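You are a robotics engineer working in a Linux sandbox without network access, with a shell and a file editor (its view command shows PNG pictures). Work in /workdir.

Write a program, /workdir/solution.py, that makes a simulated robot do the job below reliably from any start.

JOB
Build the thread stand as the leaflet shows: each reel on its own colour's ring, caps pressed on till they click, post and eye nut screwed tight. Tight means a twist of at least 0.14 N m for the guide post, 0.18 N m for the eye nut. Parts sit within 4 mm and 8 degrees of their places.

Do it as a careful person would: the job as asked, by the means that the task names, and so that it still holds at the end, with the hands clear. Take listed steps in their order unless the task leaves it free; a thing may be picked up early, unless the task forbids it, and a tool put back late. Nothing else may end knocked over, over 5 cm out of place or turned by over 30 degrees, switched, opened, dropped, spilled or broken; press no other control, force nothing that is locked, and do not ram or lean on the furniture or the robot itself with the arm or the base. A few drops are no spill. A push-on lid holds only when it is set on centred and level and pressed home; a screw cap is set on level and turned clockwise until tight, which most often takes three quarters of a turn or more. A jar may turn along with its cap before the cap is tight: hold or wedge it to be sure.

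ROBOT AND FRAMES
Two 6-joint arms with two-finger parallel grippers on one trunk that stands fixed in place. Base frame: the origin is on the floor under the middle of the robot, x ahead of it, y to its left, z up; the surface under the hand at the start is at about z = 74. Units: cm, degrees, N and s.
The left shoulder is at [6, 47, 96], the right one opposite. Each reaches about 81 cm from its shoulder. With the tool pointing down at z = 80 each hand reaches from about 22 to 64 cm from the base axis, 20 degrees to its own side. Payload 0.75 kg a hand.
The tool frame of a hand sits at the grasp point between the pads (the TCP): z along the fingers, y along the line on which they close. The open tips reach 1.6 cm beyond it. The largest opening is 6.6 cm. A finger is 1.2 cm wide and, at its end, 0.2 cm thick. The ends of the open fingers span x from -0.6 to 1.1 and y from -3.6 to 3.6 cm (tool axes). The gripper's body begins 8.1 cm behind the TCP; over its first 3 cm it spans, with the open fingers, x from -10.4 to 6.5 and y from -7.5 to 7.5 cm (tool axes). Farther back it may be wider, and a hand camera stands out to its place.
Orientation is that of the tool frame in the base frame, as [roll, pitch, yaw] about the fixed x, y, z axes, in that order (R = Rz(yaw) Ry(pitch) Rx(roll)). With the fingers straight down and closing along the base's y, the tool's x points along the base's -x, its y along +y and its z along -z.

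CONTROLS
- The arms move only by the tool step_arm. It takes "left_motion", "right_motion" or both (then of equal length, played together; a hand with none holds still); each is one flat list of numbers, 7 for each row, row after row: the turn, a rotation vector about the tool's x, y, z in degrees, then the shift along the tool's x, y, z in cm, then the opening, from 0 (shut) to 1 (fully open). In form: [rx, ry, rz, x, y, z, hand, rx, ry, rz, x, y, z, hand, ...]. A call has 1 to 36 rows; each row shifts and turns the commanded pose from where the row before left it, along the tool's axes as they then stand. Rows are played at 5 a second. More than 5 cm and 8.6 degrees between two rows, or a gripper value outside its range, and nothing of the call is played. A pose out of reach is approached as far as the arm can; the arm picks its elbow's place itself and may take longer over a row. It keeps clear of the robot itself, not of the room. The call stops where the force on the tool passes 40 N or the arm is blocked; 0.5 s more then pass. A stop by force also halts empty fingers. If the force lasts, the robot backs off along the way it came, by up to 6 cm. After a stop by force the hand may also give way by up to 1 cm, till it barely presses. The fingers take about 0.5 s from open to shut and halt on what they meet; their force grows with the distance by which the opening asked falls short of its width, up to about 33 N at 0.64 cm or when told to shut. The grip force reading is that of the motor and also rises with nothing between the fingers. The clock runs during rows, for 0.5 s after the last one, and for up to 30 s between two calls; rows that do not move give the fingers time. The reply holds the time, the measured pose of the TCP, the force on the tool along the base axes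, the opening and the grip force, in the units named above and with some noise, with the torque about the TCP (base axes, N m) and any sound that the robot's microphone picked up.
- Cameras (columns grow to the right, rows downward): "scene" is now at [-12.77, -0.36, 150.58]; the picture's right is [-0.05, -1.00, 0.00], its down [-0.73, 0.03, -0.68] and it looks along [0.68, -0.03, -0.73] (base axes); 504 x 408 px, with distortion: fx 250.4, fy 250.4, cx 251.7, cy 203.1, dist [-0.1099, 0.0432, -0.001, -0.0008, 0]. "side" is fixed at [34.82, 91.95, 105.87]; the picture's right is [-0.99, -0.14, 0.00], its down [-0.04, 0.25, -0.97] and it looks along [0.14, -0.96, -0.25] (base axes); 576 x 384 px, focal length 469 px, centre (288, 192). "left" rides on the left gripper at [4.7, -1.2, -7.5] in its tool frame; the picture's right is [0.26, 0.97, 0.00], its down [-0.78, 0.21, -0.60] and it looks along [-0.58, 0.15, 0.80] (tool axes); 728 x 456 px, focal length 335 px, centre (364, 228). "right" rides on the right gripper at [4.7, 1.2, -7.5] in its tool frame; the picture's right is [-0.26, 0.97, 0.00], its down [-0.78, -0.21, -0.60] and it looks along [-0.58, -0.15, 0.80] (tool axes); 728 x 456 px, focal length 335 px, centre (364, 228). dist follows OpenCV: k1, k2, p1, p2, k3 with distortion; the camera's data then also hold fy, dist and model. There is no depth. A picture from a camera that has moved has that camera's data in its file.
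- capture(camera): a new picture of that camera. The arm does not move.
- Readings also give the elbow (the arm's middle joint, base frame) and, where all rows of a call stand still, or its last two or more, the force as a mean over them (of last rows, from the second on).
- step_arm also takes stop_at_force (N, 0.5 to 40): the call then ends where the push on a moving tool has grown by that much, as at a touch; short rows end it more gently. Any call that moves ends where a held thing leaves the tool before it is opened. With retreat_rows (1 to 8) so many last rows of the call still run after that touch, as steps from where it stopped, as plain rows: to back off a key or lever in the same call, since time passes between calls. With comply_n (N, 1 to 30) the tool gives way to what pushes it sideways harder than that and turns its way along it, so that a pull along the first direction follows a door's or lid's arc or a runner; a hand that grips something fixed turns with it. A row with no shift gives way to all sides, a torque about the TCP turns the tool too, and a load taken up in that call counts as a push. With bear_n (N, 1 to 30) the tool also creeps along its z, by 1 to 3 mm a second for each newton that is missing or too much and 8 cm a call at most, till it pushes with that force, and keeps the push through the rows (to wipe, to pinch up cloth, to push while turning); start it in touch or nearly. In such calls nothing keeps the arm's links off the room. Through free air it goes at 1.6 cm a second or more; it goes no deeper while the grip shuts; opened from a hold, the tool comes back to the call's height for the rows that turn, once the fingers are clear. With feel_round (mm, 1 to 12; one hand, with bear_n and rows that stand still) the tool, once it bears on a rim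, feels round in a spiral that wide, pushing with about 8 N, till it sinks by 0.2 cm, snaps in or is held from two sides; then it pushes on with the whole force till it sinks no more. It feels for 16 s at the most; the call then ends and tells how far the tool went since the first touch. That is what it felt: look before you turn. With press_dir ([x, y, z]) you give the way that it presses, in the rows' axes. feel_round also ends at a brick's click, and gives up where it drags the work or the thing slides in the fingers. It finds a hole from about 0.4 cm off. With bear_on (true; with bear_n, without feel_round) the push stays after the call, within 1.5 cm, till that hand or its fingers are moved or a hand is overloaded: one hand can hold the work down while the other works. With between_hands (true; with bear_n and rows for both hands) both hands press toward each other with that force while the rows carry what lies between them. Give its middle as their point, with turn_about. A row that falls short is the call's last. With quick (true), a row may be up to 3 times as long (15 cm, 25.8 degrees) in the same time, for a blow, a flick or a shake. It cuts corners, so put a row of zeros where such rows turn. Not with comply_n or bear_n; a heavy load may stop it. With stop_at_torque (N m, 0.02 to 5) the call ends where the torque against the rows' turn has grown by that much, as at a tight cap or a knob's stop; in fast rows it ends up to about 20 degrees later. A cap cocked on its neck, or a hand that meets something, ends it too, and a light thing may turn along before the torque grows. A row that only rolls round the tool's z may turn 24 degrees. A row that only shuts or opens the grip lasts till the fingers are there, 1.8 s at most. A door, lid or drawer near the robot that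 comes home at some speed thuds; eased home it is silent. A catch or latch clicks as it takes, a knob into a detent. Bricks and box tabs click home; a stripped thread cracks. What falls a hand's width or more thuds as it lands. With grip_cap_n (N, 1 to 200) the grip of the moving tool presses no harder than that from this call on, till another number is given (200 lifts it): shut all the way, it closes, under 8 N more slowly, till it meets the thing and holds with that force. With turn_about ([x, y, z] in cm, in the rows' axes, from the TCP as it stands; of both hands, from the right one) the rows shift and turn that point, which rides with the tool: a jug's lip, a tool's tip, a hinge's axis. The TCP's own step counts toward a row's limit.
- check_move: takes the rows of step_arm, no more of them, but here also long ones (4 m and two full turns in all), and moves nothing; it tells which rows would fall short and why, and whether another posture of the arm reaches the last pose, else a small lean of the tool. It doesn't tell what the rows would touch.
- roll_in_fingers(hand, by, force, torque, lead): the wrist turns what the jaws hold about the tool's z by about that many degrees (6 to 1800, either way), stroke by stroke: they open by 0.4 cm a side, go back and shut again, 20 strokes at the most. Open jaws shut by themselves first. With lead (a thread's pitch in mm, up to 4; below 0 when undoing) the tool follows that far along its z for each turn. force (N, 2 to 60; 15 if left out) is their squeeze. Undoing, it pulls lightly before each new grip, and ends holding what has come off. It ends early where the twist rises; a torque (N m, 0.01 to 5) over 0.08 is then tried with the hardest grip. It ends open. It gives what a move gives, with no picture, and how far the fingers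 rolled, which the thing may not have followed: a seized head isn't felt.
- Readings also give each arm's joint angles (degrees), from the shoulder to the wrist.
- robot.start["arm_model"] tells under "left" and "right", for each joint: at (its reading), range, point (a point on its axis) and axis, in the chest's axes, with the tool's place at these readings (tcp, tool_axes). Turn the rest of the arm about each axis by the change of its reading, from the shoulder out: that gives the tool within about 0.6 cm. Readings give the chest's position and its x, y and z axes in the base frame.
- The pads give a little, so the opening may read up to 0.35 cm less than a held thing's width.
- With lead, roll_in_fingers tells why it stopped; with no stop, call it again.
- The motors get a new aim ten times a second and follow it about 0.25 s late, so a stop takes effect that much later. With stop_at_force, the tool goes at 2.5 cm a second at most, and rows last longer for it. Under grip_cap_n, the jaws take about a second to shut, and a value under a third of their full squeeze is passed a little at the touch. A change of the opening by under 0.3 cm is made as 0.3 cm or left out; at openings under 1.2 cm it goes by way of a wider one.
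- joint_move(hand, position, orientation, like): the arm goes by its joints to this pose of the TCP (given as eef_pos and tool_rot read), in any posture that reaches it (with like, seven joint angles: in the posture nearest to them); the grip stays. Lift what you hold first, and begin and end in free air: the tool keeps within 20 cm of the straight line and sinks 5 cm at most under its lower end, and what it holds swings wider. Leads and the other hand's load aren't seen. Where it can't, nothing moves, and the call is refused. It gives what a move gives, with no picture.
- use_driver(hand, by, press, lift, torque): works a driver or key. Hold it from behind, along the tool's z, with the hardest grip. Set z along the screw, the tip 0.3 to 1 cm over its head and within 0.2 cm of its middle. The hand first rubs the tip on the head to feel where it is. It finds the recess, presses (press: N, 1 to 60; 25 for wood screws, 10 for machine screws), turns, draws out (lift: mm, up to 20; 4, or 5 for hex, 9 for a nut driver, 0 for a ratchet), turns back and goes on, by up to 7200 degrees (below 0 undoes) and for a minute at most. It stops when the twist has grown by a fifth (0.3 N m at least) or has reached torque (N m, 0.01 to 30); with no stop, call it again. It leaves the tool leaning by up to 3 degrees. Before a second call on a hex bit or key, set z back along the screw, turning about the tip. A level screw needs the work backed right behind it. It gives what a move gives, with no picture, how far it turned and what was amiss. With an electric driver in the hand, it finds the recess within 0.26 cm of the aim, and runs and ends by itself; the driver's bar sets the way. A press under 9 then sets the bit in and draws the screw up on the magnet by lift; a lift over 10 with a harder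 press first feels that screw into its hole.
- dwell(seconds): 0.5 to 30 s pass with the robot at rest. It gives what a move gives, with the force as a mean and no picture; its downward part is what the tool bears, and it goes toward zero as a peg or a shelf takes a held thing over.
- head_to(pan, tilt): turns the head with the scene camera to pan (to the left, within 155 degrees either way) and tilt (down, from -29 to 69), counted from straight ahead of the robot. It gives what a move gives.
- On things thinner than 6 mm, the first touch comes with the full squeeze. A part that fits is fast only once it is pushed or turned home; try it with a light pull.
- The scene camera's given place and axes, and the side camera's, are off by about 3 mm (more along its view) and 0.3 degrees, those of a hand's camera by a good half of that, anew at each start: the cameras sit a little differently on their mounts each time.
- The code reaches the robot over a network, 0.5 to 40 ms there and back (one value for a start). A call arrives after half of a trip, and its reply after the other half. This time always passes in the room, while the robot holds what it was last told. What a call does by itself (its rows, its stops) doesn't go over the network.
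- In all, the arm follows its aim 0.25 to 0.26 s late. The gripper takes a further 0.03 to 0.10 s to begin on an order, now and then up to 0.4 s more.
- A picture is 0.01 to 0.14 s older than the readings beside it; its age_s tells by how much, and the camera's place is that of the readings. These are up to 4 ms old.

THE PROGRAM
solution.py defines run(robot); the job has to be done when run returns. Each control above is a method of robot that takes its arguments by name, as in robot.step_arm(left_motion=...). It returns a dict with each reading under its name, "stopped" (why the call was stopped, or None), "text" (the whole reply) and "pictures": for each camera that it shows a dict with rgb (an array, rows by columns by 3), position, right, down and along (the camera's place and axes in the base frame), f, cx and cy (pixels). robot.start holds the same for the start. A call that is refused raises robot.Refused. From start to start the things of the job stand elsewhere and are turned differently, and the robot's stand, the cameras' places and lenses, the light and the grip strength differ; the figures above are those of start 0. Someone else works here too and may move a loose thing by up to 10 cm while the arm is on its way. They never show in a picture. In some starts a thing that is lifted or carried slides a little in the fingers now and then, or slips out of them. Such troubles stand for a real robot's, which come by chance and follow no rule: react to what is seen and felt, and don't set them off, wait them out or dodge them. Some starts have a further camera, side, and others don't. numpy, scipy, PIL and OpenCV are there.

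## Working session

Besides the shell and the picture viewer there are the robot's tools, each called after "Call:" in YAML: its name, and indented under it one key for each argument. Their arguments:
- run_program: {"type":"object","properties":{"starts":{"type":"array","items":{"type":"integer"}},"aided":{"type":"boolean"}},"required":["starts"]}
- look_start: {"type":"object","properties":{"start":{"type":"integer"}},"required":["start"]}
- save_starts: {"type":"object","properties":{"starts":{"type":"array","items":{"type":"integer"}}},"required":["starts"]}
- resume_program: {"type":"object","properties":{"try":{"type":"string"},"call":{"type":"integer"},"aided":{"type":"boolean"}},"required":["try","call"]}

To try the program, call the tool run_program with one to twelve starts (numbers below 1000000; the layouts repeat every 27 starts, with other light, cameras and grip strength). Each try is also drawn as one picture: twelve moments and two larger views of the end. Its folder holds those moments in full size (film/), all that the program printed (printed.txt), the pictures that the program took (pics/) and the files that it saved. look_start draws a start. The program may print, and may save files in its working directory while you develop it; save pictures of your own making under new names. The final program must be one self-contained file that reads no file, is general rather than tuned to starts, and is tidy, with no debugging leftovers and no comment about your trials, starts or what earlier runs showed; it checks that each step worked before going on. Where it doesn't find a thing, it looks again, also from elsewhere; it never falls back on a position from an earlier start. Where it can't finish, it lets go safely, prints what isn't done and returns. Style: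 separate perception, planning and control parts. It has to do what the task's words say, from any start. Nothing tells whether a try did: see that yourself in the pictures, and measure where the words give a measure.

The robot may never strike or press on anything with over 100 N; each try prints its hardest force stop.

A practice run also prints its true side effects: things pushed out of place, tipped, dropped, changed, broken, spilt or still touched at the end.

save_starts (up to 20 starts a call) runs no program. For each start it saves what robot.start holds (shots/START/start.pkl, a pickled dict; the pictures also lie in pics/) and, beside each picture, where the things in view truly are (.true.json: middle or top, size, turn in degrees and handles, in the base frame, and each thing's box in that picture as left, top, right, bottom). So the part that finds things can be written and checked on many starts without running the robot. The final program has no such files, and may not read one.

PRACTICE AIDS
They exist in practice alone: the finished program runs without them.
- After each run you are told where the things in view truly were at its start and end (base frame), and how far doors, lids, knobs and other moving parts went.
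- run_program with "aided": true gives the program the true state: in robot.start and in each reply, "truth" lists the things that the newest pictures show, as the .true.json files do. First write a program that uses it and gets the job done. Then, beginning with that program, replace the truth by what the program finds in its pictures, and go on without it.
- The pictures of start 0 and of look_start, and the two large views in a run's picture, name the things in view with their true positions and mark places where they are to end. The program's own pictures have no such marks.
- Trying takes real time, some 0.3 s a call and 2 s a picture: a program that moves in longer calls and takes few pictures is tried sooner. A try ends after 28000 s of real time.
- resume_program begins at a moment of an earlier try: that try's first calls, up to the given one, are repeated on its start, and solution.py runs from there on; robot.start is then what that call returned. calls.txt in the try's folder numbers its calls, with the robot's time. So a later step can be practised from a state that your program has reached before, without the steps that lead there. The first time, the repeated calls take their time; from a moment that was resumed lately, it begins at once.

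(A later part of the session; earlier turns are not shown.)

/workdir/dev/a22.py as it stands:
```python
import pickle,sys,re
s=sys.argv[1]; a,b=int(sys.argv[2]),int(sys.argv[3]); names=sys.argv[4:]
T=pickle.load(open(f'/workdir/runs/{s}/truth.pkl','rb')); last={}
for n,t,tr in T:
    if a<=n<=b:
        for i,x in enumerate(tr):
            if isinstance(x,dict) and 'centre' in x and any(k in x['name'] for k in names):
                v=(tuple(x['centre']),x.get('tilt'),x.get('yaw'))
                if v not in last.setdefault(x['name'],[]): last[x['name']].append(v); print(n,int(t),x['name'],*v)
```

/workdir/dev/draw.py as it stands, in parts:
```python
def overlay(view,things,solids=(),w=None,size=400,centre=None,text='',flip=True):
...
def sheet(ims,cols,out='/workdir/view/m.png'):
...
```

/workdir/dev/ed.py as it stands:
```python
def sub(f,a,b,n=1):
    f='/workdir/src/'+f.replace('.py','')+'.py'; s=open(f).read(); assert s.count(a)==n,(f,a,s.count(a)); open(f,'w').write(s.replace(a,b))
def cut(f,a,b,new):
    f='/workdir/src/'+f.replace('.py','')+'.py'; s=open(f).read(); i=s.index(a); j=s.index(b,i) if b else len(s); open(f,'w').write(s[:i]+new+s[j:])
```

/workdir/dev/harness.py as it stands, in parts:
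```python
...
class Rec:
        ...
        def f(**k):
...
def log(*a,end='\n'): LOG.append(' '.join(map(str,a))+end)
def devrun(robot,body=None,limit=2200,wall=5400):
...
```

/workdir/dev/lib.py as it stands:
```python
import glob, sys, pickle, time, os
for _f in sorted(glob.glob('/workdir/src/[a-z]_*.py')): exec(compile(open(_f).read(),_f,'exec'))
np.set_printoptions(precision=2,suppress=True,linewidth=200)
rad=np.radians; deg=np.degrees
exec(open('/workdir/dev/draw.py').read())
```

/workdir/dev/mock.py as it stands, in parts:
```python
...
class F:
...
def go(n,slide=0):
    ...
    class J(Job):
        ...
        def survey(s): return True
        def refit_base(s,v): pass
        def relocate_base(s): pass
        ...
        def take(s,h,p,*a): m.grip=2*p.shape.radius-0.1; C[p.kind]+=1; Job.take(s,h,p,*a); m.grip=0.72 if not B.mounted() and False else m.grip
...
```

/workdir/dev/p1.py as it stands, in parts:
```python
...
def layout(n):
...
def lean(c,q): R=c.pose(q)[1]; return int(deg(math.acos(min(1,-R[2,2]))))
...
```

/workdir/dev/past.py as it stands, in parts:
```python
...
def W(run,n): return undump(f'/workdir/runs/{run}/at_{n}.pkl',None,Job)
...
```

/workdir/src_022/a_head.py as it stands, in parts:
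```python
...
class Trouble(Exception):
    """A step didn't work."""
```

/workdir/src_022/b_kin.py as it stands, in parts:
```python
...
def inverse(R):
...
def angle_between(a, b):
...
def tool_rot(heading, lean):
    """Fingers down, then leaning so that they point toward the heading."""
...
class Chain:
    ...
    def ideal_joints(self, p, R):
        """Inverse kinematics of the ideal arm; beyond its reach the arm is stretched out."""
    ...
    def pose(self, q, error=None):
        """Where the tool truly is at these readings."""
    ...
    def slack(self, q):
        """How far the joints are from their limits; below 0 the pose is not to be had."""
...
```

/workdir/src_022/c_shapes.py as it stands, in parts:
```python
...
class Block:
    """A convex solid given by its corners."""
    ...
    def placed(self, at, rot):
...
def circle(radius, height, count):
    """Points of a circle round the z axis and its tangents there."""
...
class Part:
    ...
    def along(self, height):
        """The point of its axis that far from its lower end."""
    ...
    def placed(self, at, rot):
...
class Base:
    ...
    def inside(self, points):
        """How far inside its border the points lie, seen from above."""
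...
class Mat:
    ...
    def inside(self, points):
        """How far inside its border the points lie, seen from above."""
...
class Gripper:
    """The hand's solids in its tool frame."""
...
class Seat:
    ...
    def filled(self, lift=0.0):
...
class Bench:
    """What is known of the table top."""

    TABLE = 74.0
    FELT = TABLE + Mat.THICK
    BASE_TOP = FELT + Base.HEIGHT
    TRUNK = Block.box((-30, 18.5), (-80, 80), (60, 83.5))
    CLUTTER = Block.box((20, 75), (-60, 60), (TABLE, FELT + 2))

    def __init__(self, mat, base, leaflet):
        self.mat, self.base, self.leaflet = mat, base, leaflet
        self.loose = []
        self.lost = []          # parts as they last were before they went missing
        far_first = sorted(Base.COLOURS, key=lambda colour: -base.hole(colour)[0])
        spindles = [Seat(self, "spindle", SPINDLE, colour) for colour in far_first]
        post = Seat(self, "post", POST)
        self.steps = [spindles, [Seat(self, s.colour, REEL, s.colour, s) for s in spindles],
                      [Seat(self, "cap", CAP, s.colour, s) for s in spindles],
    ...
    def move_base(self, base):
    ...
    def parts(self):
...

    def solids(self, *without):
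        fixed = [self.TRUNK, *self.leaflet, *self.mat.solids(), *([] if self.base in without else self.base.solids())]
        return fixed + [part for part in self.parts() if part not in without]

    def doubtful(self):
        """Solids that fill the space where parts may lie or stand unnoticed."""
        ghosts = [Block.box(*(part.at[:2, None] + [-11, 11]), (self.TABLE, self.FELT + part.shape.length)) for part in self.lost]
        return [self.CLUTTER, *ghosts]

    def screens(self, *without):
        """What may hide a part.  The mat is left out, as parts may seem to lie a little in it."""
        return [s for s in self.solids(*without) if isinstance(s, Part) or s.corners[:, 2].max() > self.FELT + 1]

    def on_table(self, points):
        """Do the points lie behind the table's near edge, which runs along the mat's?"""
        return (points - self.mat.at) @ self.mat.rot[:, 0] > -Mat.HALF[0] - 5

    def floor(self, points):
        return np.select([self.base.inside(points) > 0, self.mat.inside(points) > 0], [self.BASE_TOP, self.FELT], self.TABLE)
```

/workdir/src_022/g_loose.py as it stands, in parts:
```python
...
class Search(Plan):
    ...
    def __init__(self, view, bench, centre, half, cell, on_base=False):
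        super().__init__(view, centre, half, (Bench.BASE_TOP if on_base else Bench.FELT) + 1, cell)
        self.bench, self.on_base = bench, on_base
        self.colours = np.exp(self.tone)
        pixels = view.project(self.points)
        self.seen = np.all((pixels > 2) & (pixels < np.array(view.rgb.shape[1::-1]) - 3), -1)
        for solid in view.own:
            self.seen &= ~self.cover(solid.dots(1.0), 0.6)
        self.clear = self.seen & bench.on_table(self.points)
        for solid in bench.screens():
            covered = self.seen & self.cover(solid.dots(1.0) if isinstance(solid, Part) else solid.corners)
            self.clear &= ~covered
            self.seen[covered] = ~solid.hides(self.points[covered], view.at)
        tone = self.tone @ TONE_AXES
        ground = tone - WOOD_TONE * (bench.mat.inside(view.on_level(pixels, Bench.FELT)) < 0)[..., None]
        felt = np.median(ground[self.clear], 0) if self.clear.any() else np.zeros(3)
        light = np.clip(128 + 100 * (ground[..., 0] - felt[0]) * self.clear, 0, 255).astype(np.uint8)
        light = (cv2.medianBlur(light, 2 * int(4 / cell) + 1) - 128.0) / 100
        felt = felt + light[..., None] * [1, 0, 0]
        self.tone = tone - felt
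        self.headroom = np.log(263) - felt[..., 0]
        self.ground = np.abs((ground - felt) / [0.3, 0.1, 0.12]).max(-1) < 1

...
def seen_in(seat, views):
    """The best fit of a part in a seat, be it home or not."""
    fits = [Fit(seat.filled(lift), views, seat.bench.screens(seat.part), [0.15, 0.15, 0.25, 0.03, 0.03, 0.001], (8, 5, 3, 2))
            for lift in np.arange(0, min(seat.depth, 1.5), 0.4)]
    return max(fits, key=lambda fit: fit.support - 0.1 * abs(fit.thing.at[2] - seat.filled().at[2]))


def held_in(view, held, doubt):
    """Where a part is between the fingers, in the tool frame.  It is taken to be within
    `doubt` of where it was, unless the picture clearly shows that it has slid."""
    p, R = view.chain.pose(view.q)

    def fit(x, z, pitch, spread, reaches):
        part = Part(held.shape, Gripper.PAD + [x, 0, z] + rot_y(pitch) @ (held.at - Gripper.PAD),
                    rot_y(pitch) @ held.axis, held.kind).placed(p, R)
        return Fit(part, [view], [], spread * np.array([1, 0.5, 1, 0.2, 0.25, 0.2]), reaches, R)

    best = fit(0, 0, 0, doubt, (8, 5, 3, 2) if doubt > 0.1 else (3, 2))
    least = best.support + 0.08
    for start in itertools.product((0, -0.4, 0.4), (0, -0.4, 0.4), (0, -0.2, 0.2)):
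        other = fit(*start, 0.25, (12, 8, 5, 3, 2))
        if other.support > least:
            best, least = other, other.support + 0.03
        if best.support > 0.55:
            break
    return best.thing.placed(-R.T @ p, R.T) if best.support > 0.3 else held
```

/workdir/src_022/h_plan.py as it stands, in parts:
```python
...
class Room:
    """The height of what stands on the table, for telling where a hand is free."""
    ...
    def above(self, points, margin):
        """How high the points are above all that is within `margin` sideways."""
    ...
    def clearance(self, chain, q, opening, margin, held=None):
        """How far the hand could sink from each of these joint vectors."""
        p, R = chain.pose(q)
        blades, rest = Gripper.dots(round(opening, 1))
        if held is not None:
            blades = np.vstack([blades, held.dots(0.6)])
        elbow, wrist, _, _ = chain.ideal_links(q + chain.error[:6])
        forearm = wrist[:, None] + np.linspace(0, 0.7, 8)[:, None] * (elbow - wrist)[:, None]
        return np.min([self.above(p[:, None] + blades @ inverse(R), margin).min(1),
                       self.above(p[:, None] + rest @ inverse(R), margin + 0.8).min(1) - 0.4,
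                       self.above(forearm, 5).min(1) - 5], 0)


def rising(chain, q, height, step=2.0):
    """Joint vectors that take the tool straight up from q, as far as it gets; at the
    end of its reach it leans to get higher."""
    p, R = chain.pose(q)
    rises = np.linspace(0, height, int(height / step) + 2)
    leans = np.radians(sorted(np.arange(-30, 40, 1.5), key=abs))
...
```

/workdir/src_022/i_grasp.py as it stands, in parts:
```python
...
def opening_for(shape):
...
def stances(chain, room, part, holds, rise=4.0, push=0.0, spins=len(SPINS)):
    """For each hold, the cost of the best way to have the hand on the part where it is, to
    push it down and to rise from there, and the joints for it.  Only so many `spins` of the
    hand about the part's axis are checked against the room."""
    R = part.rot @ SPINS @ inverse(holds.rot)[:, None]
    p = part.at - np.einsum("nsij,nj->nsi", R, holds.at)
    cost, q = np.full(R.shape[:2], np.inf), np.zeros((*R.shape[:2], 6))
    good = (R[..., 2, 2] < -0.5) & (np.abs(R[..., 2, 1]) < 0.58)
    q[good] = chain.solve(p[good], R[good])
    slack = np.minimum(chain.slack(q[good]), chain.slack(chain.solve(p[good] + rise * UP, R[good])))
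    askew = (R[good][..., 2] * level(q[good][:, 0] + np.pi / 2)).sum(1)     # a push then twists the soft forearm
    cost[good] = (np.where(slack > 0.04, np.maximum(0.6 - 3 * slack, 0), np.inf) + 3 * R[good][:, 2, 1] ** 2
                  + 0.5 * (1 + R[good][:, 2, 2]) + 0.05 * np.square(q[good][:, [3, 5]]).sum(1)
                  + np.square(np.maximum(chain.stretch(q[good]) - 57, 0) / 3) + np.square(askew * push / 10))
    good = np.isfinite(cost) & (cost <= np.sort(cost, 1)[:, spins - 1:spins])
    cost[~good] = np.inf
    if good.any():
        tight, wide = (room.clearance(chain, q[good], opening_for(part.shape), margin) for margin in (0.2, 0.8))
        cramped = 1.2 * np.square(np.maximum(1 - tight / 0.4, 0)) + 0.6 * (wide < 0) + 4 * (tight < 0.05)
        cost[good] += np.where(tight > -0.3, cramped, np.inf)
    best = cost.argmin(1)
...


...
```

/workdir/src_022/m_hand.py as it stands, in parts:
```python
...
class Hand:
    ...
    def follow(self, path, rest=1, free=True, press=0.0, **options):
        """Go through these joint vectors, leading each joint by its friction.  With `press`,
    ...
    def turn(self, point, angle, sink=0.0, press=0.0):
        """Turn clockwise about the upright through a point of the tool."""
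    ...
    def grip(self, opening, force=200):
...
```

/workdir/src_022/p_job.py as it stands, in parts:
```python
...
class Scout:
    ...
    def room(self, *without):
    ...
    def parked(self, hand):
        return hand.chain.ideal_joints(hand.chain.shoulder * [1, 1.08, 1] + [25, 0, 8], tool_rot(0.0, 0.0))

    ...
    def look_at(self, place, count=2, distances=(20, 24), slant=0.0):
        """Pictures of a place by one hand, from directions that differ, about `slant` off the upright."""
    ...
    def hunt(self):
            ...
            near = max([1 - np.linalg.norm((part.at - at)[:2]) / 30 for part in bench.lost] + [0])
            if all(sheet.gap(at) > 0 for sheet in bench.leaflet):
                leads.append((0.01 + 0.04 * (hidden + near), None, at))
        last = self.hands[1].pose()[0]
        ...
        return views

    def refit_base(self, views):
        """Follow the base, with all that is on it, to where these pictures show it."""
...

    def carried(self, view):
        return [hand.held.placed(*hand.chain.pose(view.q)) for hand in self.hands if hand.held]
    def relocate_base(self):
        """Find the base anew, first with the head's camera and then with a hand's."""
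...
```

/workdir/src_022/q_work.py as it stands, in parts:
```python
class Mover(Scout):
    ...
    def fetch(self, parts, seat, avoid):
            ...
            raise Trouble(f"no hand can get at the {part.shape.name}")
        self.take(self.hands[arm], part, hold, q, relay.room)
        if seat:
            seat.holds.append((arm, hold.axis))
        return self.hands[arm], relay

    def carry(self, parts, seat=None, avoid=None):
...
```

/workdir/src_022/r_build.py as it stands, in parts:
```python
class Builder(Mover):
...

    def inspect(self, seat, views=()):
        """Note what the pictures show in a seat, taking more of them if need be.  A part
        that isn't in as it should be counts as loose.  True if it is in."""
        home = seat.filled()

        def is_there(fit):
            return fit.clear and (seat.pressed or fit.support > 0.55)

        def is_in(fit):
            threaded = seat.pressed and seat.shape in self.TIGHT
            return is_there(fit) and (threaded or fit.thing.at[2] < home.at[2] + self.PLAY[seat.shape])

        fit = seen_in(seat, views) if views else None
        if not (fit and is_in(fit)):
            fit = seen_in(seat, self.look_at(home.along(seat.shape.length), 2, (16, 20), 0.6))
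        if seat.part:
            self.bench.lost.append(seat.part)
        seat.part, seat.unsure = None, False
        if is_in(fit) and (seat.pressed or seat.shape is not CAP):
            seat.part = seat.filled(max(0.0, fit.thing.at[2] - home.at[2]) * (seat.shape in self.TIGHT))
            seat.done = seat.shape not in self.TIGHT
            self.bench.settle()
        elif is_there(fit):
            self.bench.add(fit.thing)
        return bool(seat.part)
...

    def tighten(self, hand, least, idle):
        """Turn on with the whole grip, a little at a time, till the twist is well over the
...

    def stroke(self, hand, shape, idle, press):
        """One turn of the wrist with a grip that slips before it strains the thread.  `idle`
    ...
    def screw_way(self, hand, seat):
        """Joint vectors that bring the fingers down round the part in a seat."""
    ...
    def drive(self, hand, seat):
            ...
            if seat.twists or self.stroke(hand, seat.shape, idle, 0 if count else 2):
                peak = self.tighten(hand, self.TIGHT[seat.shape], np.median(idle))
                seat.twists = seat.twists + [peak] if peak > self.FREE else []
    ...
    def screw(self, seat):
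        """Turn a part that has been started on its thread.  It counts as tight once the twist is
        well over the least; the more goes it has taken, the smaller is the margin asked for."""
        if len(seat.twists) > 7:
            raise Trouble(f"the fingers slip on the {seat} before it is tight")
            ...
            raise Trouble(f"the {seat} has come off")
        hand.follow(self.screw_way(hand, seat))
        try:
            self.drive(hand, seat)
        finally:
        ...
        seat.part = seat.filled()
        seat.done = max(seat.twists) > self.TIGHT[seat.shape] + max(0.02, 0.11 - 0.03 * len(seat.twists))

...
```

```bash
cd /workdir && cat > /tmp/e4.py <<'EOF'
exec(open('/workdir/dev/ed.py').read())
sub('c_shapes','''    CLUTTER = Block.box((20, 75), (-60, 60), (TABLE, FELT + 2))
''','''    CLUTTER = Block.box((20, 75), (-60, 60), (TABLE, FELT + 2))
    WALLS = [Block.box((-45, 55), y, (0, 100)) for y in ((67, 72), (-72, -67))]     # may stand at the table's ends, seen from the mat
''')
cut('c_shapes','''    def solids(self, *without):
        fixed = [self.TRUNK''','''    def doubtful(self):''','''    def screens(self, *without):
        """What may hide a part.  The mat's board is left out, as parts may seem to lie a little in it."""
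        fixed = [self.TRUNK, *self.leaflet, *self.mat.solids()[1:], *([] if self.base in without else self.base.solids())]
        return fixed + [part for part in self.parts() if part not in without]

    def solids(self, *without):
        return [block.placed(self.mat.at, self.mat.rot) for block in (Mat.BODY, *self.WALLS)] + self.screens(*without)

''')
cut('c_shapes','''    def screens(self, *without):
        """What may hide a part.  The mat is left out''','''    def floor(self, points):''','''    def may_hold(self, points):
        """Could parts lie there: round the mat, and behind the table's near edge?"""
        return (self.mat.inside(points) > -18) & ((points - self.mat.at) @ self.mat.rot[:, 0] > -Mat.HALF[0] - 5)

''')
sub('g_loose','bench.on_table(self.points)','bench.may_hold(self.points)')
sub('p_job','shoulder * [1, 1.08, 1]','shoulder * [1, 0.96, 1]')
sub('p_job','''            if all(sheet.gap(at) > 0 for sheet in bench.leaflet):
                leads.append((0.01 + 0.04 * (hidden + near), None, at))''','''            if bench.may_hold(at) and all(sheet.gap(at) > 0 for sheet in bench.leaflet):
                leads.append((0.01 + 0.04 * (hidden + near), None, at))''')
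cut('p_job','''    def refit_base(self, views):''','''    def carried(self, view):''','''    def follow_base(self, views):
        """Follow the base, with all that is on it, to where these pictures show it.  False
        if they show that it has gone further."""
        base = copy.copy(self.bench.base)
        fit = Fit(base, views, self.bench.screens(self.bench.base) + self.carried(views[-1]),
                  [0.3, 0.3, 0.2, 0.006, 0.006, 0.03], (14, 9, 5, 3, 2))
        if fit.count > 40 and fit.support >= 0.45:
            self.bench.move_base(base)
        return fit.count <= 40 or fit.support >= 0.45

    def refit_base(self, views):
        if not self.follow_base(views):
            self.relocate_base()
            raise Trouble("the base wasn't where it had been")

''')
cut('r_build','''    def inspect(self, seat, views=()):''','''        if seat.part:
            self.bench.lost.append(seat.part)''','''    def inspect(self, seat, views=()):
        """Note what the pictures show in a seat, taking more of them if need be.  A part
        that isn't in as it should be counts as loose.  True if it is in."""
        def lift(fit):
            return fit.thing.at[2] - seat.filled().at[2]

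        def is_there(fit):
            return fit.clear and (seat.pressed or fit.support > 0.55)

        def is_in(fit):
            return is_there(fit) and (seat.pressed and seat.shape in self.TIGHT or lift(fit) < self.PLAY[seat.shape])

        def look_again():
            return self.look_at(seat.filled().along(seat.shape.length), 2, (16, 20), 0.6)

        fit = seen_in(seat, views) if views and self.follow_base(views) else None
        if not (fit and is_in(fit)):
            views = look_again()
            steady = self.follow_base(views)
            fit = seen_in(seat, views)
            if not is_there(fit) and (seat.pressed or not steady):
                self.relocate_base()
                fit = seen_in(seat, look_again())
''')
sub('r_build','seat.part = seat.filled(max(0.0, fit.thing.at[2] - home.at[2]) * (seat.shape in self.TIGHT))','seat.part = seat.filled(max(0.0, lift(fit)) * (seat.shape in self.TIGHT))')
cut('r_build','''    def tighten(self, hand, least, idle):''','''    def stroke(self''','''    def enough(self, seat):
        """The twist at which the next go at a part counts as having made it tight; the more
        goes there have been, the smaller is the margin asked for."""
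        return self.TIGHT[seat.shape] + max(0.02, 0.08 - 0.03 * len(seat.twists))

    def tighten(self, hand, seat, idle):
        """Turn on with the whole grip, a little at a time, till the twist is well over the
        least or the fingers have slid over one of the part's ridges.  Gives the highest twist."""
        hand.grip(0)
        peak = 0
        for count in range(12):
            hand.turn(self.SCREW_AXIS, np.radians(3))
            twist = hand.twist() - idle
            if twist > peak:
                peak = max(peak, hand.twist(3) - idle)
            if peak > (self.enough(seat) if twist < peak - 0.04 else self.TIGHT[seat.shape] + 0.1):
                break
            if hand.goal[5] > self.STROKE + 0.25 or count > 5 and peak < self.FREE:
                break
        return peak

''')
sub('r_build','self.tighten(hand, self.TIGHT[seat.shape], np.median(idle))','self.tighten(hand, seat, np.median(idle))')
sub('r_build','''        """Turn a part that has been started on its thread.  It counts as tight once the twist is
        well over the least; the more goes it has taken, the smaller is the margin asked for."""
''','''        """Have a go at screwing home a part that has been started on its thread."""
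''')
sub('r_build','''        hand.follow(self.screw_way(hand, seat))
''','''        hand.follow(self.screw_way(hand, seat))
        enough = self.enough(seat)
''')
sub('r_build','max(seat.twists) > self.TIGHT[seat.shape] + max(0.02, 0.11 - 0.03 * len(seat.twists))','max(seat.twists) > enough')
EOF
python /tmp/e4.py; python dev/lint.py; python dev/build.py; awk 'length>130' solution.py; grep -n "def screw(" -A36 src/r_build.py
```

```text
undefined set()
unused {'run'}
unknown attrs set()
lines 2538 long [545]
    WALLS = [Block.box((-45, 55), y, (0, 100)) for y in ((67, 72), (-72, -67))]     # may stand at the table's ends, seen from the mat
205:    def screw(self, seat):
206-        """Have a go at screwing home a part that has been started on its thread."""
207-        if len(seat.twists) > 7:
208-            raise Trouble(f"the fingers slip on the {seat} before it is tight")
209-        hand = min(self.hands, key=lambda hand: np.linalg.norm(seat.mouth() - hand.chain.shoulder))
210-        hand.opening = opening_for(seat.shape)
211-        self.move(hand, self.screw_way(hand, seat)[0])
212-        view = hand.look()
213-        self.refit_base([view])
214-        fit = seen_in(seat, [view])
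215-        if fit.clear:
216-            seat.part = Part(seat.shape, [*fit.thing.at[:2], seat.part.at[2]], UP, seat.kind)
217-        elif self.inspect(seat):
218-            self.move(hand, self.screw_way(hand, seat)[0])
219-        else:
220-            raise Trouble(f"the {seat} has come off")
221-        hand.follow(self.screw_way(hand, seat))
222-        enough = self.enough(seat)
223-        try:
224-            self.drive(hand, seat)
225-        finally:
226-            hand.relax()
227-            hand.grip(opening_for(seat.shape))
228-            self.draw_back(hand, seat.part)
229-        if not self.inspect(seat, [hand.look()]) or seat.part.at[2] > seat.filled().at[2] + 0.35:
230-            seat.twists = []
231-            raise Trouble(f"the {seat} sticks before it is home")
232-        seat.part = seat.filled()
233-        seat.done = max(seat.twists) > enough
234-
235-    def install(self, seat):
236-        """One stage of the work on a seat.  True once that is done."""
237-        parts = [part for part in self.bench.loose if part.kind == seat.kind]
238-        if seat.done:
239-            return True
240-        if seat.part:
241-            self.screw(seat)
```

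```bash
cd /workdir && cat > /tmp/e5.py <<'EOF'
exec(open('/workdir/dev/ed.py').read())
sub('c_shapes','''     # may stand at the table's ends, seen from the mat''','''     # at the table's ends, in the mat's frame''')
sub('r_build','''            return self.look_at(seat.filled().along(seat.shape.length), 2, (16, 20), 0.6)

        fit = seen_in(seat, views) if views and self.follow_base(views) else None
''','''            views = self.look_at(seat.filled().along(seat.shape.length), 2, (16, 20), 0.6)
            if not views:
                raise Trouble(f"no hand can get a look at the {seat}")
            return views

        fit = seen_in(seat, views) if views else None
''')
EOF
python /tmp/e5.py; python dev/lint.py; cat dev/draw.py; ls runs/022_start408/at_* | tr '\n' ' ' | sed 's/runs.022_start408.//g'; python dev/a22.py 022_start408 940 1046 nut | head -40
```

```text
undefined set()
unused {'run'}
unknown attrs set()
lines 2541 long []
def overlay(view,things,solids=(),w=None,size=400,centre=None,text='',flip=True):
    c=view.project(things[0].at if centre is None else centre)
    if w is None:
        t=things[0]; w=int((np.hypot(t.shape.radius,t.shape.length/2) if hasattr(t,'shape') else 9)*1.25*view.focal/np.linalg.norm(t.at-view.at))+4
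    k=size/(2*w); M=np.array([[k,0,size/2-k*c[0]],[0,k,size/2-k*c[1]]])
    if flip: M=np.array([[-k,0,size/2+k*c[0]],[0,-k,size/2+k*c[1]]])
    im=cv2.warpAffine(view.rgb,M,(size,size),flags=cv2.INTER_CUBIC)[...,::-1].copy()
    for t in things:
        p,_=t.lines(view.at,3*np.linalg.norm(t.at-view.at)/view.focal); p=p[view.shows(p,solids)]
        for u in view.project(p)@M[:,:2].T+M[:,2]: cv2.circle(im,tuple(np.round(u*16).astype(int)),14,(255,0,255),-1,cv2.LINE_AA,4)
    for i,l in enumerate(text.split('\n')): cv2.putText(im,l,(3,13+13*i),0,0.42,(0,255,255))
    return im
def sheet(ims,cols,out='/workdir/view/m.png'):
    ims=list(ims)
    while len(ims)%cols: ims.append(ims[0]*0)
    cv2.imwrite(out,np.vstack([np.hstack(ims[i:i+cols]) for i in range(0,len(ims),cols)]))
V=lambda *a: np.array(a,float)
at_1003.pkl at_130.pkl at_163.pkl at_195.pkl at_247.pkl at_284.pkl at_320.pkl at_339.pkl at_376.pkl at_409.pkl at_445.pkl at_473.pkl at_503.pkl at_524.pkl at_554.pkl at_581.pkl at_617.pkl at_649.pkl at_735.pkl at_762.pkl at_780.pkl at_833.pkl at_957.pkl at_994.pkl 941 1471 eye nut (37.3, -5.0, 94.3) 0 -40.0
942 1471 eye nut (37.3, -5.0, 94.3) 0 -41.0
945 1474 eye nut (37.3, -5.0, 94.3) 0 -43.0
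948 1476 eye nut (37.3, -5.0, 94.3) 0 -44.0
951 1479 eye nut (37.3, -5.0, 94.3) 0 -45.0
979 1511 eye nut (37.3, -5.0, 94.3) 0 -46.0
984 1515 eye nut (37.3, -5.1, 94.3) 0 -46.0
985 1516 eye nut (37.2, -5.1, 94.3) 0 -46.0
988 1519 eye nut (36.3, -5.8, 94.3) 0 -48.0
1030 1574 eye nut (36.3, -5.8, 94.3) 0 -49.0
1034 1577 eye nut (36.3, -5.9, 94.3) 0 -49.0
1035 1578 eye nut (36.2, -5.9, 94.3) 0 -49.0
1040 1584 eye nut (35.6, -6.5, 94.3) 0 -49.0
```

```bash
cd /workdir && cat > /tmp/v3.py <<'EOF'
exec(open('/workdir/dev/past.py').read())
ims=[]
for run,at,lo,hi in (('022_start408',833,833,836),('022_start408',957,950,962),('022_start408',1003,1003,1046),('022_start418',1029,1025,1066)):
    w=W(run,at); seat=w.bench.seats[-1]
    for n,v in views(run,w,lo,hi,4)[:3]:
        b0=w.bench.base.at.copy(); base=copy.copy(w.bench.base); f=Fit(base,[v],w.bench.screens(w.bench.base),[0.3,0.3,0.2,0.006,0.006,0.03],(14,9,5,3,2))
        if f.support>0.45: w.bench.move_base(base)
        fit=seen_in(seat,[v]); print(run,n,'base %.2f/%d'%(f.support,f.count),base.at-b0,'tilt %.2f'%deg(angle_between(base.rot[:,2],UP)),'nut %.2f'%fit.support,fit.thing.at-seat.filled().at,'dist %.1f'%np.linalg.norm(v.at-fit.thing.at))
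        ims.append(overlay(v,[fit.thing],w.bench.screens(seat.part),size=380,text='%s %d %.2f'%(run[-3:],n,fit.support)))
sheet(ims,5,'/workdir/view/v3.jpg')
EOF
python /tmp/v3.py
```

```text
022_start408 833 base 0.84/91 [0.02 0.04 0.01] tilt 0.06 nut 0.48 [-0.02 -0.03  0.42] dist 13.4
022_start408 836 base 0.83/93 [-0.02 -0.01 -0.02] tilt 0.07 nut 0.63 [-0.1  -0.18  0.39] dist 12.5
022_start408 957 base 0.80/88 [0.01 0.14 0.03] tilt 0.10 nut 0.64 [-0.11 -0.18  0.02] dist 13.2
022_start408 959 base 0.85/93 [-0.01 -0.03 -0.01] tilt 0.10 nut 0.49 [ 0.03 -0.02 -0.4 ] dist 12.8
022_start408 1005 base 0.82/93 [ 0.02  0.01 -0.01] tilt 0.02 nut 0.53 [ 0.01 -0.04 -0.4 ] dist 13.0
022_start408 1042 base 0.27/53 [ 0.13 -0.34 -0.01] tilt 0.02 nut 0.29 [ 0.03 -0.08 -0.39] dist 13.2
022_start408 1044 base 0.30/88 [-0.63  0.13 -0.18] tilt 0.07 nut 0.30 [0.01 0.05 0.39] dist 17.2
022_start418 1029 base 0.90/100 [ 0.01  0.05 -0.02] tilt 0.13 nut 0.78 [-0.09 -0.04 -0.06] dist 14.6
022_start418 1031 base 0.91/100 [-0.01 -0.01  0.01] tilt 0.12 nut 0.71 [-0.11 -0.04  0.05] dist 13.5
022_start418 1065 base 0.37/80 [-0.16 -0.3  -0.19] tilt 0.12 nut 0.31 [ 0.14  0.09 -0.71] dist 14.2
```

View /workdir/view/v3.jpg

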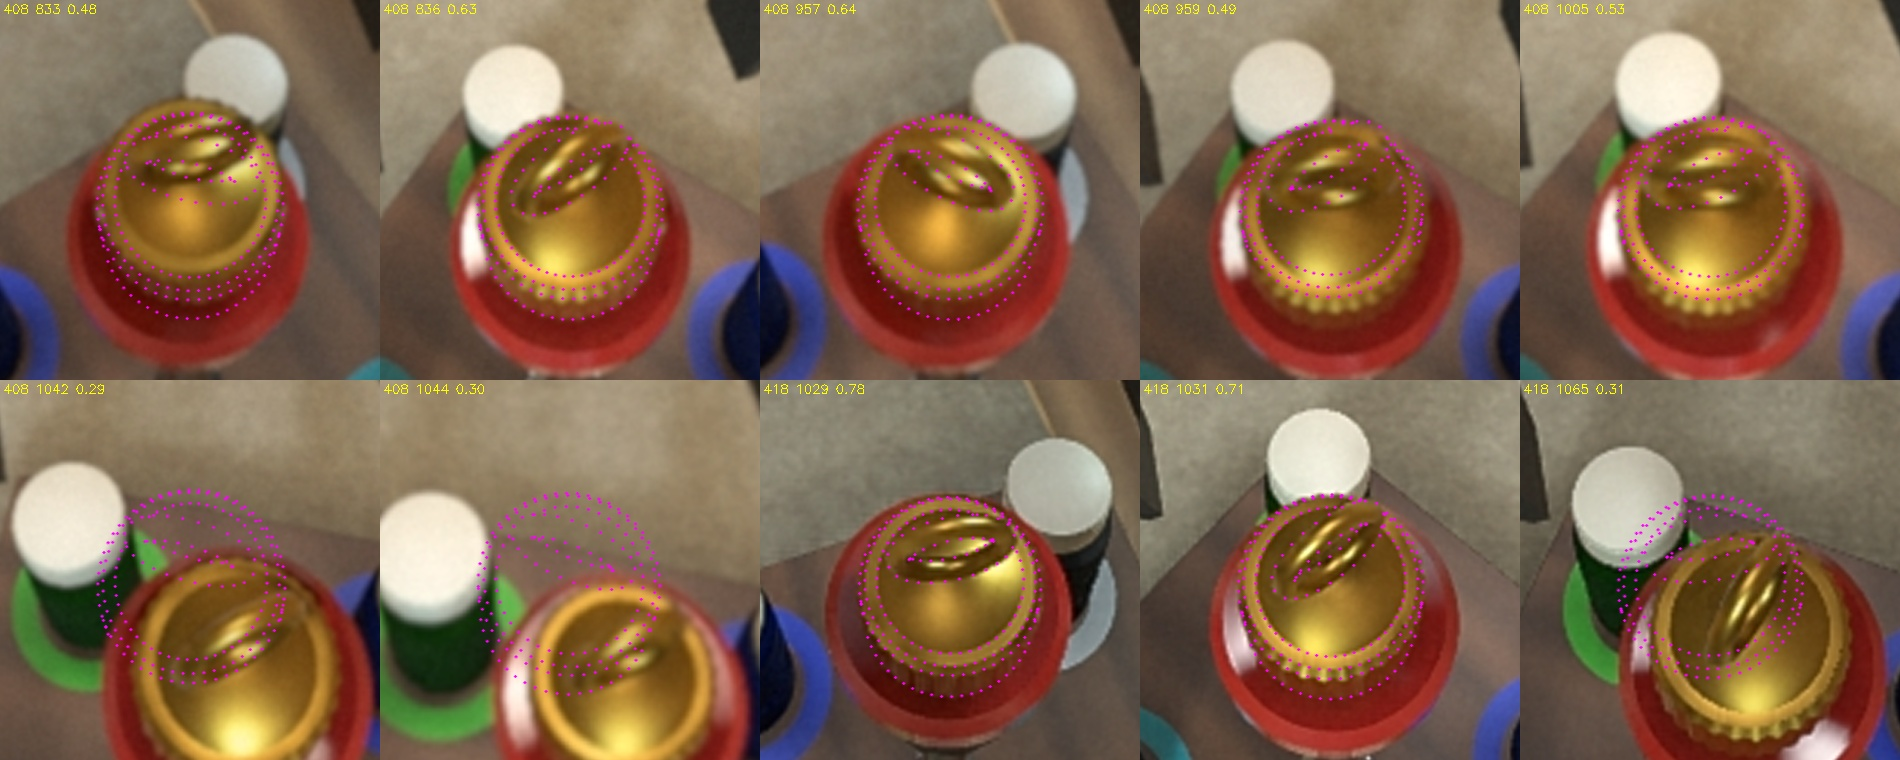

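```bash
cd /workdir && cat > /tmp/e6.py <<'EOF'
exec(open('/workdir/dev/ed.py').read())
cut('g_loose','''    fits = [Fit(seat.filled(lift)''','''

def held_in''','''    screens, home, fits = seat.bench.screens(seat.part), seat.filled().at[2], []
    for aside in (np.zeros(3), *circle(0.2, 0, 4)[0]):
        for lift in np.arange(0, min(seat.depth, 1.5), 0.4):
            part = seat.filled(lift).placed(aside, np.eye(3))
            fits.append(Fit(part, views, screens, [0.15, 0.15, 0.2, 0.02, 0.02, 0.001], (8, 5, 3, 2)))
        if max(fit.support for fit in fits) > 0.66:
            break
    return max(fits, key=lambda fit: fit.support - 0.1 * abs(fit.thing.at[2] - home))
''')
EOF
python /tmp/e6.py; python dev/lint.py; python /tmp/v3.py
cat > /tmp/v4.py <<'EOF'
# supports of seen_in for EMPTY seats and for filled ones
exec(open('/workdir/dev/past.py').read())
res=collections.defaultdict(list)
for run in sys.argv[1:]:
    L=open(f'/workdir/runs/{run}/log.txt').read().split('\n')
    ats=sorted(int(f.split('_')[-1][:-4]) for f in glob.glob(f'/workdir/runs/{run}/at_*.pkl'))
    w=W(run,ats[0]); V_=dict(views(run,w,ats[0],ats[-1],4))
    for a,b in zip(ats,ats[1:]):
        w0,w1=W(run,a),W(run,b)
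        for s0,s1 in zip(w0.bench.seats,w1.bench.seats):
            if s1.part and not s0.part:
                v=V_[max(n for n in V_ if n<=b)]
                t=time.process_time(); f=seen_in(s1,[v]); res[s1.shape.name].append((f.support,f.thing.at[2]-s1.filled().at[2],np.linalg.norm((f.thing.at-s1.filled().at)[:2]),time.process_time()-t))
                # the next part for the same place is not there yet
                for s in w1.bench.seats:
                    if s.host is s1 and not s.part and s.shape is not NUT or s.shape is NUT and s1.shape is DISC:
                        f=seen_in(s,[v]); res['no '+s.shape.name].append((f.support*(f.count>25),f.thing.at[2]-s.filled().at[2],0,0))
for k,v in res.items():
    v=np.array(v); print(k,len(v),'support',np.percentile(v[:,0],[0,10,50,90,100]),'lift',np.percentile(v[:,1],[0,50,100]),'xy',v[:,2].max().round(2),'t',v[:,3].max().round(2))
EOF
OMP_NUM_THREADS=1 python /tmp/v4.py 022_start408 022_start418 022_start412 022_start431 022_start409 021_start321 021_start299
```

```text
undefined set()
unused {'run'}
unknown attrs set()
lines 2546 long []
022_start408 833 base 0.84/91 [0.02 0.04 0.01] tilt 0.06 nut 0.71 [-0.12 -0.2   0.52] dist 13.4
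022_start408 836 base 0.83/93 [-0.02 -0.01 -0.02] tilt 0.07 nut 0.64 [-0.11 -0.18  0.41] dist 12.5
022_start408 957 base 0.80/88 [0.01 0.14 0.03] tilt 0.10 nut 0.64 [-0.11 -0.18  0.02] dist 13.2
022_start408 959 base 0.85/93 [-0.01 -0.03 -0.01] tilt 0.10 nut 0.58 [-0.14 -0.19 -0.01] dist 12.3
022_start408 1005 base 0.82/93 [ 0.02  0.01 -0.01] tilt 0.02 nut 0.57 [-0.15 -0.2   0.01] dist 12.6
022_start408 1042 base 0.27/53 [ 0.13 -0.34 -0.01] tilt 0.02 nut 0.30 [-0.09 -0.12 -0.2 ] dist 12.9
022_start408 1044 base 0.30/88 [-0.63  0.13 -0.18] tilt 0.07 nut 0.31 [-0.11  0.08 -0.1 ] dist 17.6
022_start418 1029 base 0.90/100 [ 0.01  0.05 -0.02] tilt 0.13 nut 0.78 [-0.09 -0.04 -0.06] dist 14.6
022_start418 1031 base 0.91/100 [-0.01 -0.01  0.01] tilt 0.12 nut 0.71 [-0.11 -0.04  0.05] dist 13.5
022_start418 1065 base 0.37/80 [-0.16 -0.3  -0.19] tilt 0.12 nut 0.38 [-0.27 -0.31  0.13] dist 13.2
spindle 28 support [0.71 0.73 0.8  0.83 0.85] lift [-0.06  0.1   0.26] xy 0.17 t 0.07
no reel 28 support [0.16 0.19 0.23 0.27 0.3 ] lift [-0.33 -0.    0.37] xy 0.0 t 0.0
no cap 28 support [0.11 0.16 0.22 0.27 0.34] lift [-0.14  0.07  0.53] xy 0.0 t 0.0
reel 28 support [0.68 0.73 0.8  0.85 0.89] lift [-0.13 -0.02  0.06] xy 0.26 t 0.3
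cap 28 support [0.64 0.77 0.82 0.86 0.89] lift [-0.16  0.02  0.22] xy 0.16 t 0.12
post 7 support [0.59 0.61 0.68 0.72 0.73] lift [0.13 0.43 0.56] xy 0.18 t 0.21
no disc 7 support [0.18 0.19 0.21 0.23 0.23] lift [-0.05  0.06  0.34] xy 0.0 t 0.0
disc 7 support [0.66 0.69 0.77 0.81 0.82] lift [-0.15 -0.13 -0.01] xy 0.1 t 0.29
no nut 7 support [0.17 0.17 0.2  0.24 0.26] lift [-0.23 -0.07  0.2 ] xy 0.0 t 0.0
nut 6 support [0.72 0.73 0.78 0.82 0.83] lift [0.51 0.55 0.62] xy 0.16 t 0.34
```

```bash
cd /workdir && sed -i "s/        def refit_base(s,v): pass/        def follow_base(s,v): return True/" dev/mock.py && (OMP_NUM_THREADS=1 timeout 400 python dev/mock.py "[1,9,16,4,24]" 1 > /tmp/m1.txt 2>&1 &) ; OMP_NUM_THREADS=1 timeout 400 python dev/mock.py "[0,23,25,21,11]" 1; sleep 20; cat /tmp/m1.txt
cat > /tmp/t2.py <<'EOF'
exec(open('/workdir/dev/harness.py').read())
exec(open('/workdir/dev/p1.py').read().split('def lean(')[0])
for n in (1,9,16,0,25):
    chains,B=layout(n); room=Room(B.solids()+B.doubtful())
    for c in chains:
        q=c.ideal_joints(c.shoulder*[1,0.96,1]+[25,0,8],tool_rot(0.,0.)); print(n,B.mat.at[1],[round(float(room.clearance(c,q[None],6.6,m)[0]),1) for m in (7,4.9,3,2.5)],'slack %.2f'%c.slack(q),end=' | ')
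    print()
EOF
python /tmp/t2.py
```

```text
0 t871 cpu45 rss269 takes te2 gr2 sp4 bl1 si2 ca4 po1 ~p161 st10 di1 nu2 ~n162 []
23 t876 cpu43 rss278 takes ca5 sp4 gr2 bl1 si1 te1 po1 ~p162 st10 di1 nu3 ~n155 []
25 t968 cpu57 rss278 takes si4 ca6 sp4 te1 gr1 bl2 po1 ~p164 st10 di1 nu3 ~n155 []
21 t895 cpu44 rss278 takes sp4 gr2 bl1 si1 te1 ca6 po1 ~p155 st10 di1 nu2 ~n155 []
11 t875 cpu41 rss278 takes ca5 sp4 gr1 te1 bl2 si1 po1 ~p162 st10 di1 nu3 ~n162 []
NOWAY left None from [ 31.    45.14 104.02] lean 0 to [33.35 38.87 80.3 ] lean 41 ups [[(104, 25.4), (109, 30.4), (117, 38.4), (126, 43.7)], [(80, -79.7), (85, -74.7), (93, -66.7), (102, -57.7)]]
NOWAY left None from [ 31.    45.14 104.02] lean 0 to [33.35 38.87 80.3 ] lean 41 ups [[(104, 25.4), (109, 30.4), (117, 38.4), (126, 43.7)], [(80, -79.7), (85, -74.7), (93, -66.7), (102, -57.7)]]
NOWAY left None from [ 31.    45.14 104.02] lean 0 to [33.35 38.87 80.3 ] lean 41 ups [[(104, 25.4), (109, 30.4), (117, 38.4), (126, 43.7)], [(80, -79.7), (85, -74.7), (93, -66.7), (102, -57.7)]]
NOWAY left None from [ 31.    45.14 104.02] lean 0 to [33.35 38.87 80.3 ] lean 41 ups [[(104, 25.4), (109, 30.4), (117, 38.4), (126, 43.7)], [(80, -79.7), (85, -74.7), (93, -66.7), (102, -57.7)]]
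NOWAY left None from [ 31.    45.14 104.02] lean 0 to [33.35 38.87 80.3 ] lean 41 ups [[(104, 25.4), (109, 30.4), (117, 38.4), (126, 43.7)], [(80, -79.7), (85, -74.7), (93, -66.7), (102, -57.7)]]
NOWAY left None from [ 31.    45.14 104.02] lean 0 to [33.35 38.87 80.3 ] lean 41 ups [[(104, 25.4), (109, 30.4), (117, 38.4), (126, 43.7)], [(80, -79.7), (85, -74.7), (93, -66.7), (102, -57.7)]]
NOWAY left None from [ 31.    45.14 104.02] lean 0 to [33.35 38.87 80.3 ] lean 41 ups [[(104, 25.4), (109, 30.4), (117, 38.4), (126, 43.7)], [(80, -79.7), (85, -74.7), (93, -66.7), (102, -57.7)]]
NOWAY left None from [ 31.    45.14 104.02] lean 0 to [33.35 38.87 80.3 ] lean 41 ups [[(104, 25.4), (109, 30.4), (117, 38.4), (126, 43.7)], [(80, -79.7), (85, -74.7), (93, -66.7), (102, -57.7)]]
NOWAY left None from [ 31.    45.14 104.02] lean 0 to [33.35 38.87 80.3 ] lean 41 ups [[(104, 25.4), (109, 30.4), (117, 38.4), (126, 43.7)], [(80, -79.7), (85, -74.7), (93, -66.7), (102, -57.7)]]
NOWAY left None from [ 31.    45.14 104.02] lean 0 to [33.35 38.87 80.3 ] lean 41 ups [[(104, 25.4), (109, 30.4), (117, 38.4), (126, 43.7)], [(80, -79.7), (85, -74.7), (93, -66.7), (102, -57.7)]]
NOWAY left None from [ 31.    45.14 104.02] lean 0 to [33.35 38.87 80.3 ] lean 41 ups [[(104, 25.4), (109, 30.4), (117, 38.4), (126, 43.7)], [(80, -79.7), (85, -74.7), (93, -66.7), (102, -57.7)]]
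1 t247 cpu22 rss208 takes sp4 gr1 te1 bl11 ['the left hand found no free way.', 'the left hand found no free way.', 'the left hand found no free way.', 'the left hand found no free way.', 'the left hand found no free way.', 'the left hand found no free way.', 'the left hand found no free way.', 'the left hand found no free way.', 'the left hand found no free way.', 'the left hand found no free way.', 'GIVEUP the left hand found no free way']
9 t885 cpu54 rss272 takes si2 sp4 te1 gr1 bl1 ca7 po1 ~p162 st10 di1 nu2 ~n162 []
16 t833 cpu39 rss277 takes si2 sp4 bl1 gr1 te2 ca4 po1 ~p162 st10 di1 nu2 ~n147 []
4 t806 cpu32 rss281 takes sp4 si1 bl1 te1 gr1 ca4 po1 ~p154 st10 di1 nu2 ~n155 []
24 t821 cpu36 rss286 takes sp4 si1 bl1 te1 gr1 ca5 po1 ~p154 st10 di1 nu2 ~n155 []
1 -7.5 [-66.0, 25.4, 25.4, 25.4] slack 0.60 | 1 -7.5 [25.4, 25.4, 25.4, 25.4] slack 0.60 | 
9 -7.5 [-66.0, 25.4, 25.4, 25.4] slack 0.60 | 9 -7.5 [25.4, 25.4, 25.4, 25.4] slack 0.60 | 
16 -7.5 [-66.0, 25.4, 25.4, 25.4] slack 0.60 | 16 -7.5 [25.4, 25.4, 25.4, 25.4] slack 0.60 | 
0 2.5 [25.4, 25.4, 25.4, 25.4] slack 0.60 | 0 2.5 [25.4, 25.4, 25.4, 25.4] slack 0.60 | 
25 2.5 [25.4, 25.4, 25.4, 25.4] slack 0.60 | 25 2.5 [25.4, 25.4, 25.4, 25.4] slack 0.60 | 
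```

```bash
cd /workdir && cat > /tmp/e7.py <<'EOF'
exec(open('/workdir/dev/ed.py').read())
sub('i_grasp','''        tight, wide = (room.clearance(chain, q[good], opening_for(part.shape), margin) for margin in (0.2, 0.8))
''','''        tight, wide = (room.clearance(chain, q[good], opening_for(part.shape), margin) for margin in (0.2, 0.8))
        walled = room.is_walled(chain, q[good], 4)
''')
sub('i_grasp','np.where(tight > -0.3, cramped, np.inf)','np.where((tight > -0.3) & ~walled, cramped, np.inf)')
sub('h_plan','''                       self.above(forearm, 5).min(1) - 5], 0)
''','''                       self.above(forearm, 5).min(1) - 5], 0)

    def is_walled(self, chain, q, margin):
        """Does the hand come that near something which is too high to pass over?"""
        p, R = chain.pose(q)
        corners = np.vstack([block.corners for block in Gripper.BODY])
        return self.above(p[:, None] + corners @ inverse(R), margin + 1).min(1) < -40
''')
sub('q_work','''        self.take(self.hands[arm], part, hold, q, relay.room)
        if seat:
            seat.holds.append((arm, hold.axis))
''','''        if seat:
            seat.holds.append((arm, hold.axis))
        self.take(self.hands[arm], part, hold, q, relay.room)
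''')
EOF
python /tmp/e7.py; python dev/lint.py; (OMP_NUM_THREADS=1 timeout 560 python dev/mock.py "[1,9,16,4,24,12,21,2,5,8]" 2 > /tmp/m1.txt 2>&1 &) ; OMP_NUM_THREADS=1 timeout 560 python dev/mock.py "[1,22,17,20,14,7,6,15,10]" 1 | cut -c1-250; sleep 15; cut -c1-250 /tmp/m1.txt
```

```text
undefined set()
unused {'run'}
unknown attrs set()
lines 2553 long []
1 t815 cpu31 rss262 takes sp4 gr1 te1 bl1 si1 ca4 po1 ~p155 st10 di1 nu2 ~n154 []
22 t879 cpu41 rss284 takes si2 gr2 ca5 sp4 bl1 te1 po1 ~p162 st10 di1 nu2 ~n155 []
17 t878 cpu43 rss284 takes si2 gr3 ca5 sp4 te1 bl1 po1 ~p162 st10 di1 nu1 ~n155 []
20 t923 cpu50 rss284 takes te2 gr2 sp4 bl1 si1 ca6 po1 ~p161 st10 di1 nu3 ~n177 []
14 t925 cpu44 rss284 takes te2 si2 gr2 sp5 bl1 ca4 po1 ~p162 st10 di1 nu2 ~n162 []
7 t855 cpu40 rss294 takes si2 sp4 gr1 bl1 te1 ca5 po1 ~p161 st10 di1 nu2 ~n163 []
6 t994 cpu55 rss294 takes te2 si2 gr2 sp4 bl2 ca6 po1 ~p164 st10 di1 nu3 ~n162 []
15 t936 cpu57 rss294 takes te2 ca7 sp5 gr1 bl1 si1 po1 ~p161 st10 di1 nu2 ~n163 []
10 t948 cpu54 rss294 takes te2 gr2 sp4 bl2 si1 ca7 po1 ~p165 st10 di1 nu2 ~n162 []
1 t855 cpu37 rss262 takes sp4 gr2 te1 bl1 si1 ca4 po1 ~p155 st10 di1 nu3 ~n155 []
9 t936 cpu58 rss280 takes si3 sp4 te2 gr1 bl1 ca6 po1 ~p162 st10 di1 nu3 ~n162 ['the reel lies otherwise than planned for.']
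16 t838 cpu37 rss280 takes si2 sp4 bl1 gr1 te2 ca4 po1 ~p162 st10 di1 nu2 ~n147 []
4 t839 cpu37 rss282 takes sp4 si1 bl1 te1 gr2 ca4 po1 ~p155 st10 di1 nu3 ~n154 []
24 t881 cpu45 rss286 takes si2 gr2 sp4 bl1 te1 ca5 po1 ~p155 st10 di1 nu2 ~n155 []
12 t830 cpu34 rss297 takes sp4 gr1 bl1 si2 te1 ca4 po1 ~p155 st10 di1 nu2 ~n155 []
21 t975 cpu62 rss297 takes di2 sp4 gr1 bl1 si1 te1 ca9 po1 ~p154 st10 nu2 ~n155 []
2 t849 cpu39 rss297 takes te2 sp4 bl1 si1 gr1 ca4 po1 ~p162 st10 di1 nu3 ~n190 []
5 t919 cpu45 rss302 takes te2 si2 ca5 sp4 gr1 bl1 po1 ~p162 st10 di1 nu3 ~n163 []
```

```bash
cd /workdir && cp -r src src_023 && cat > solution.py <<'EOF'
exec(open('/workdir/dev/harness.py').read())
def run(robot): devrun(robot,limit=2600,wall=7500)
EOF
```

```text
(no output)
```

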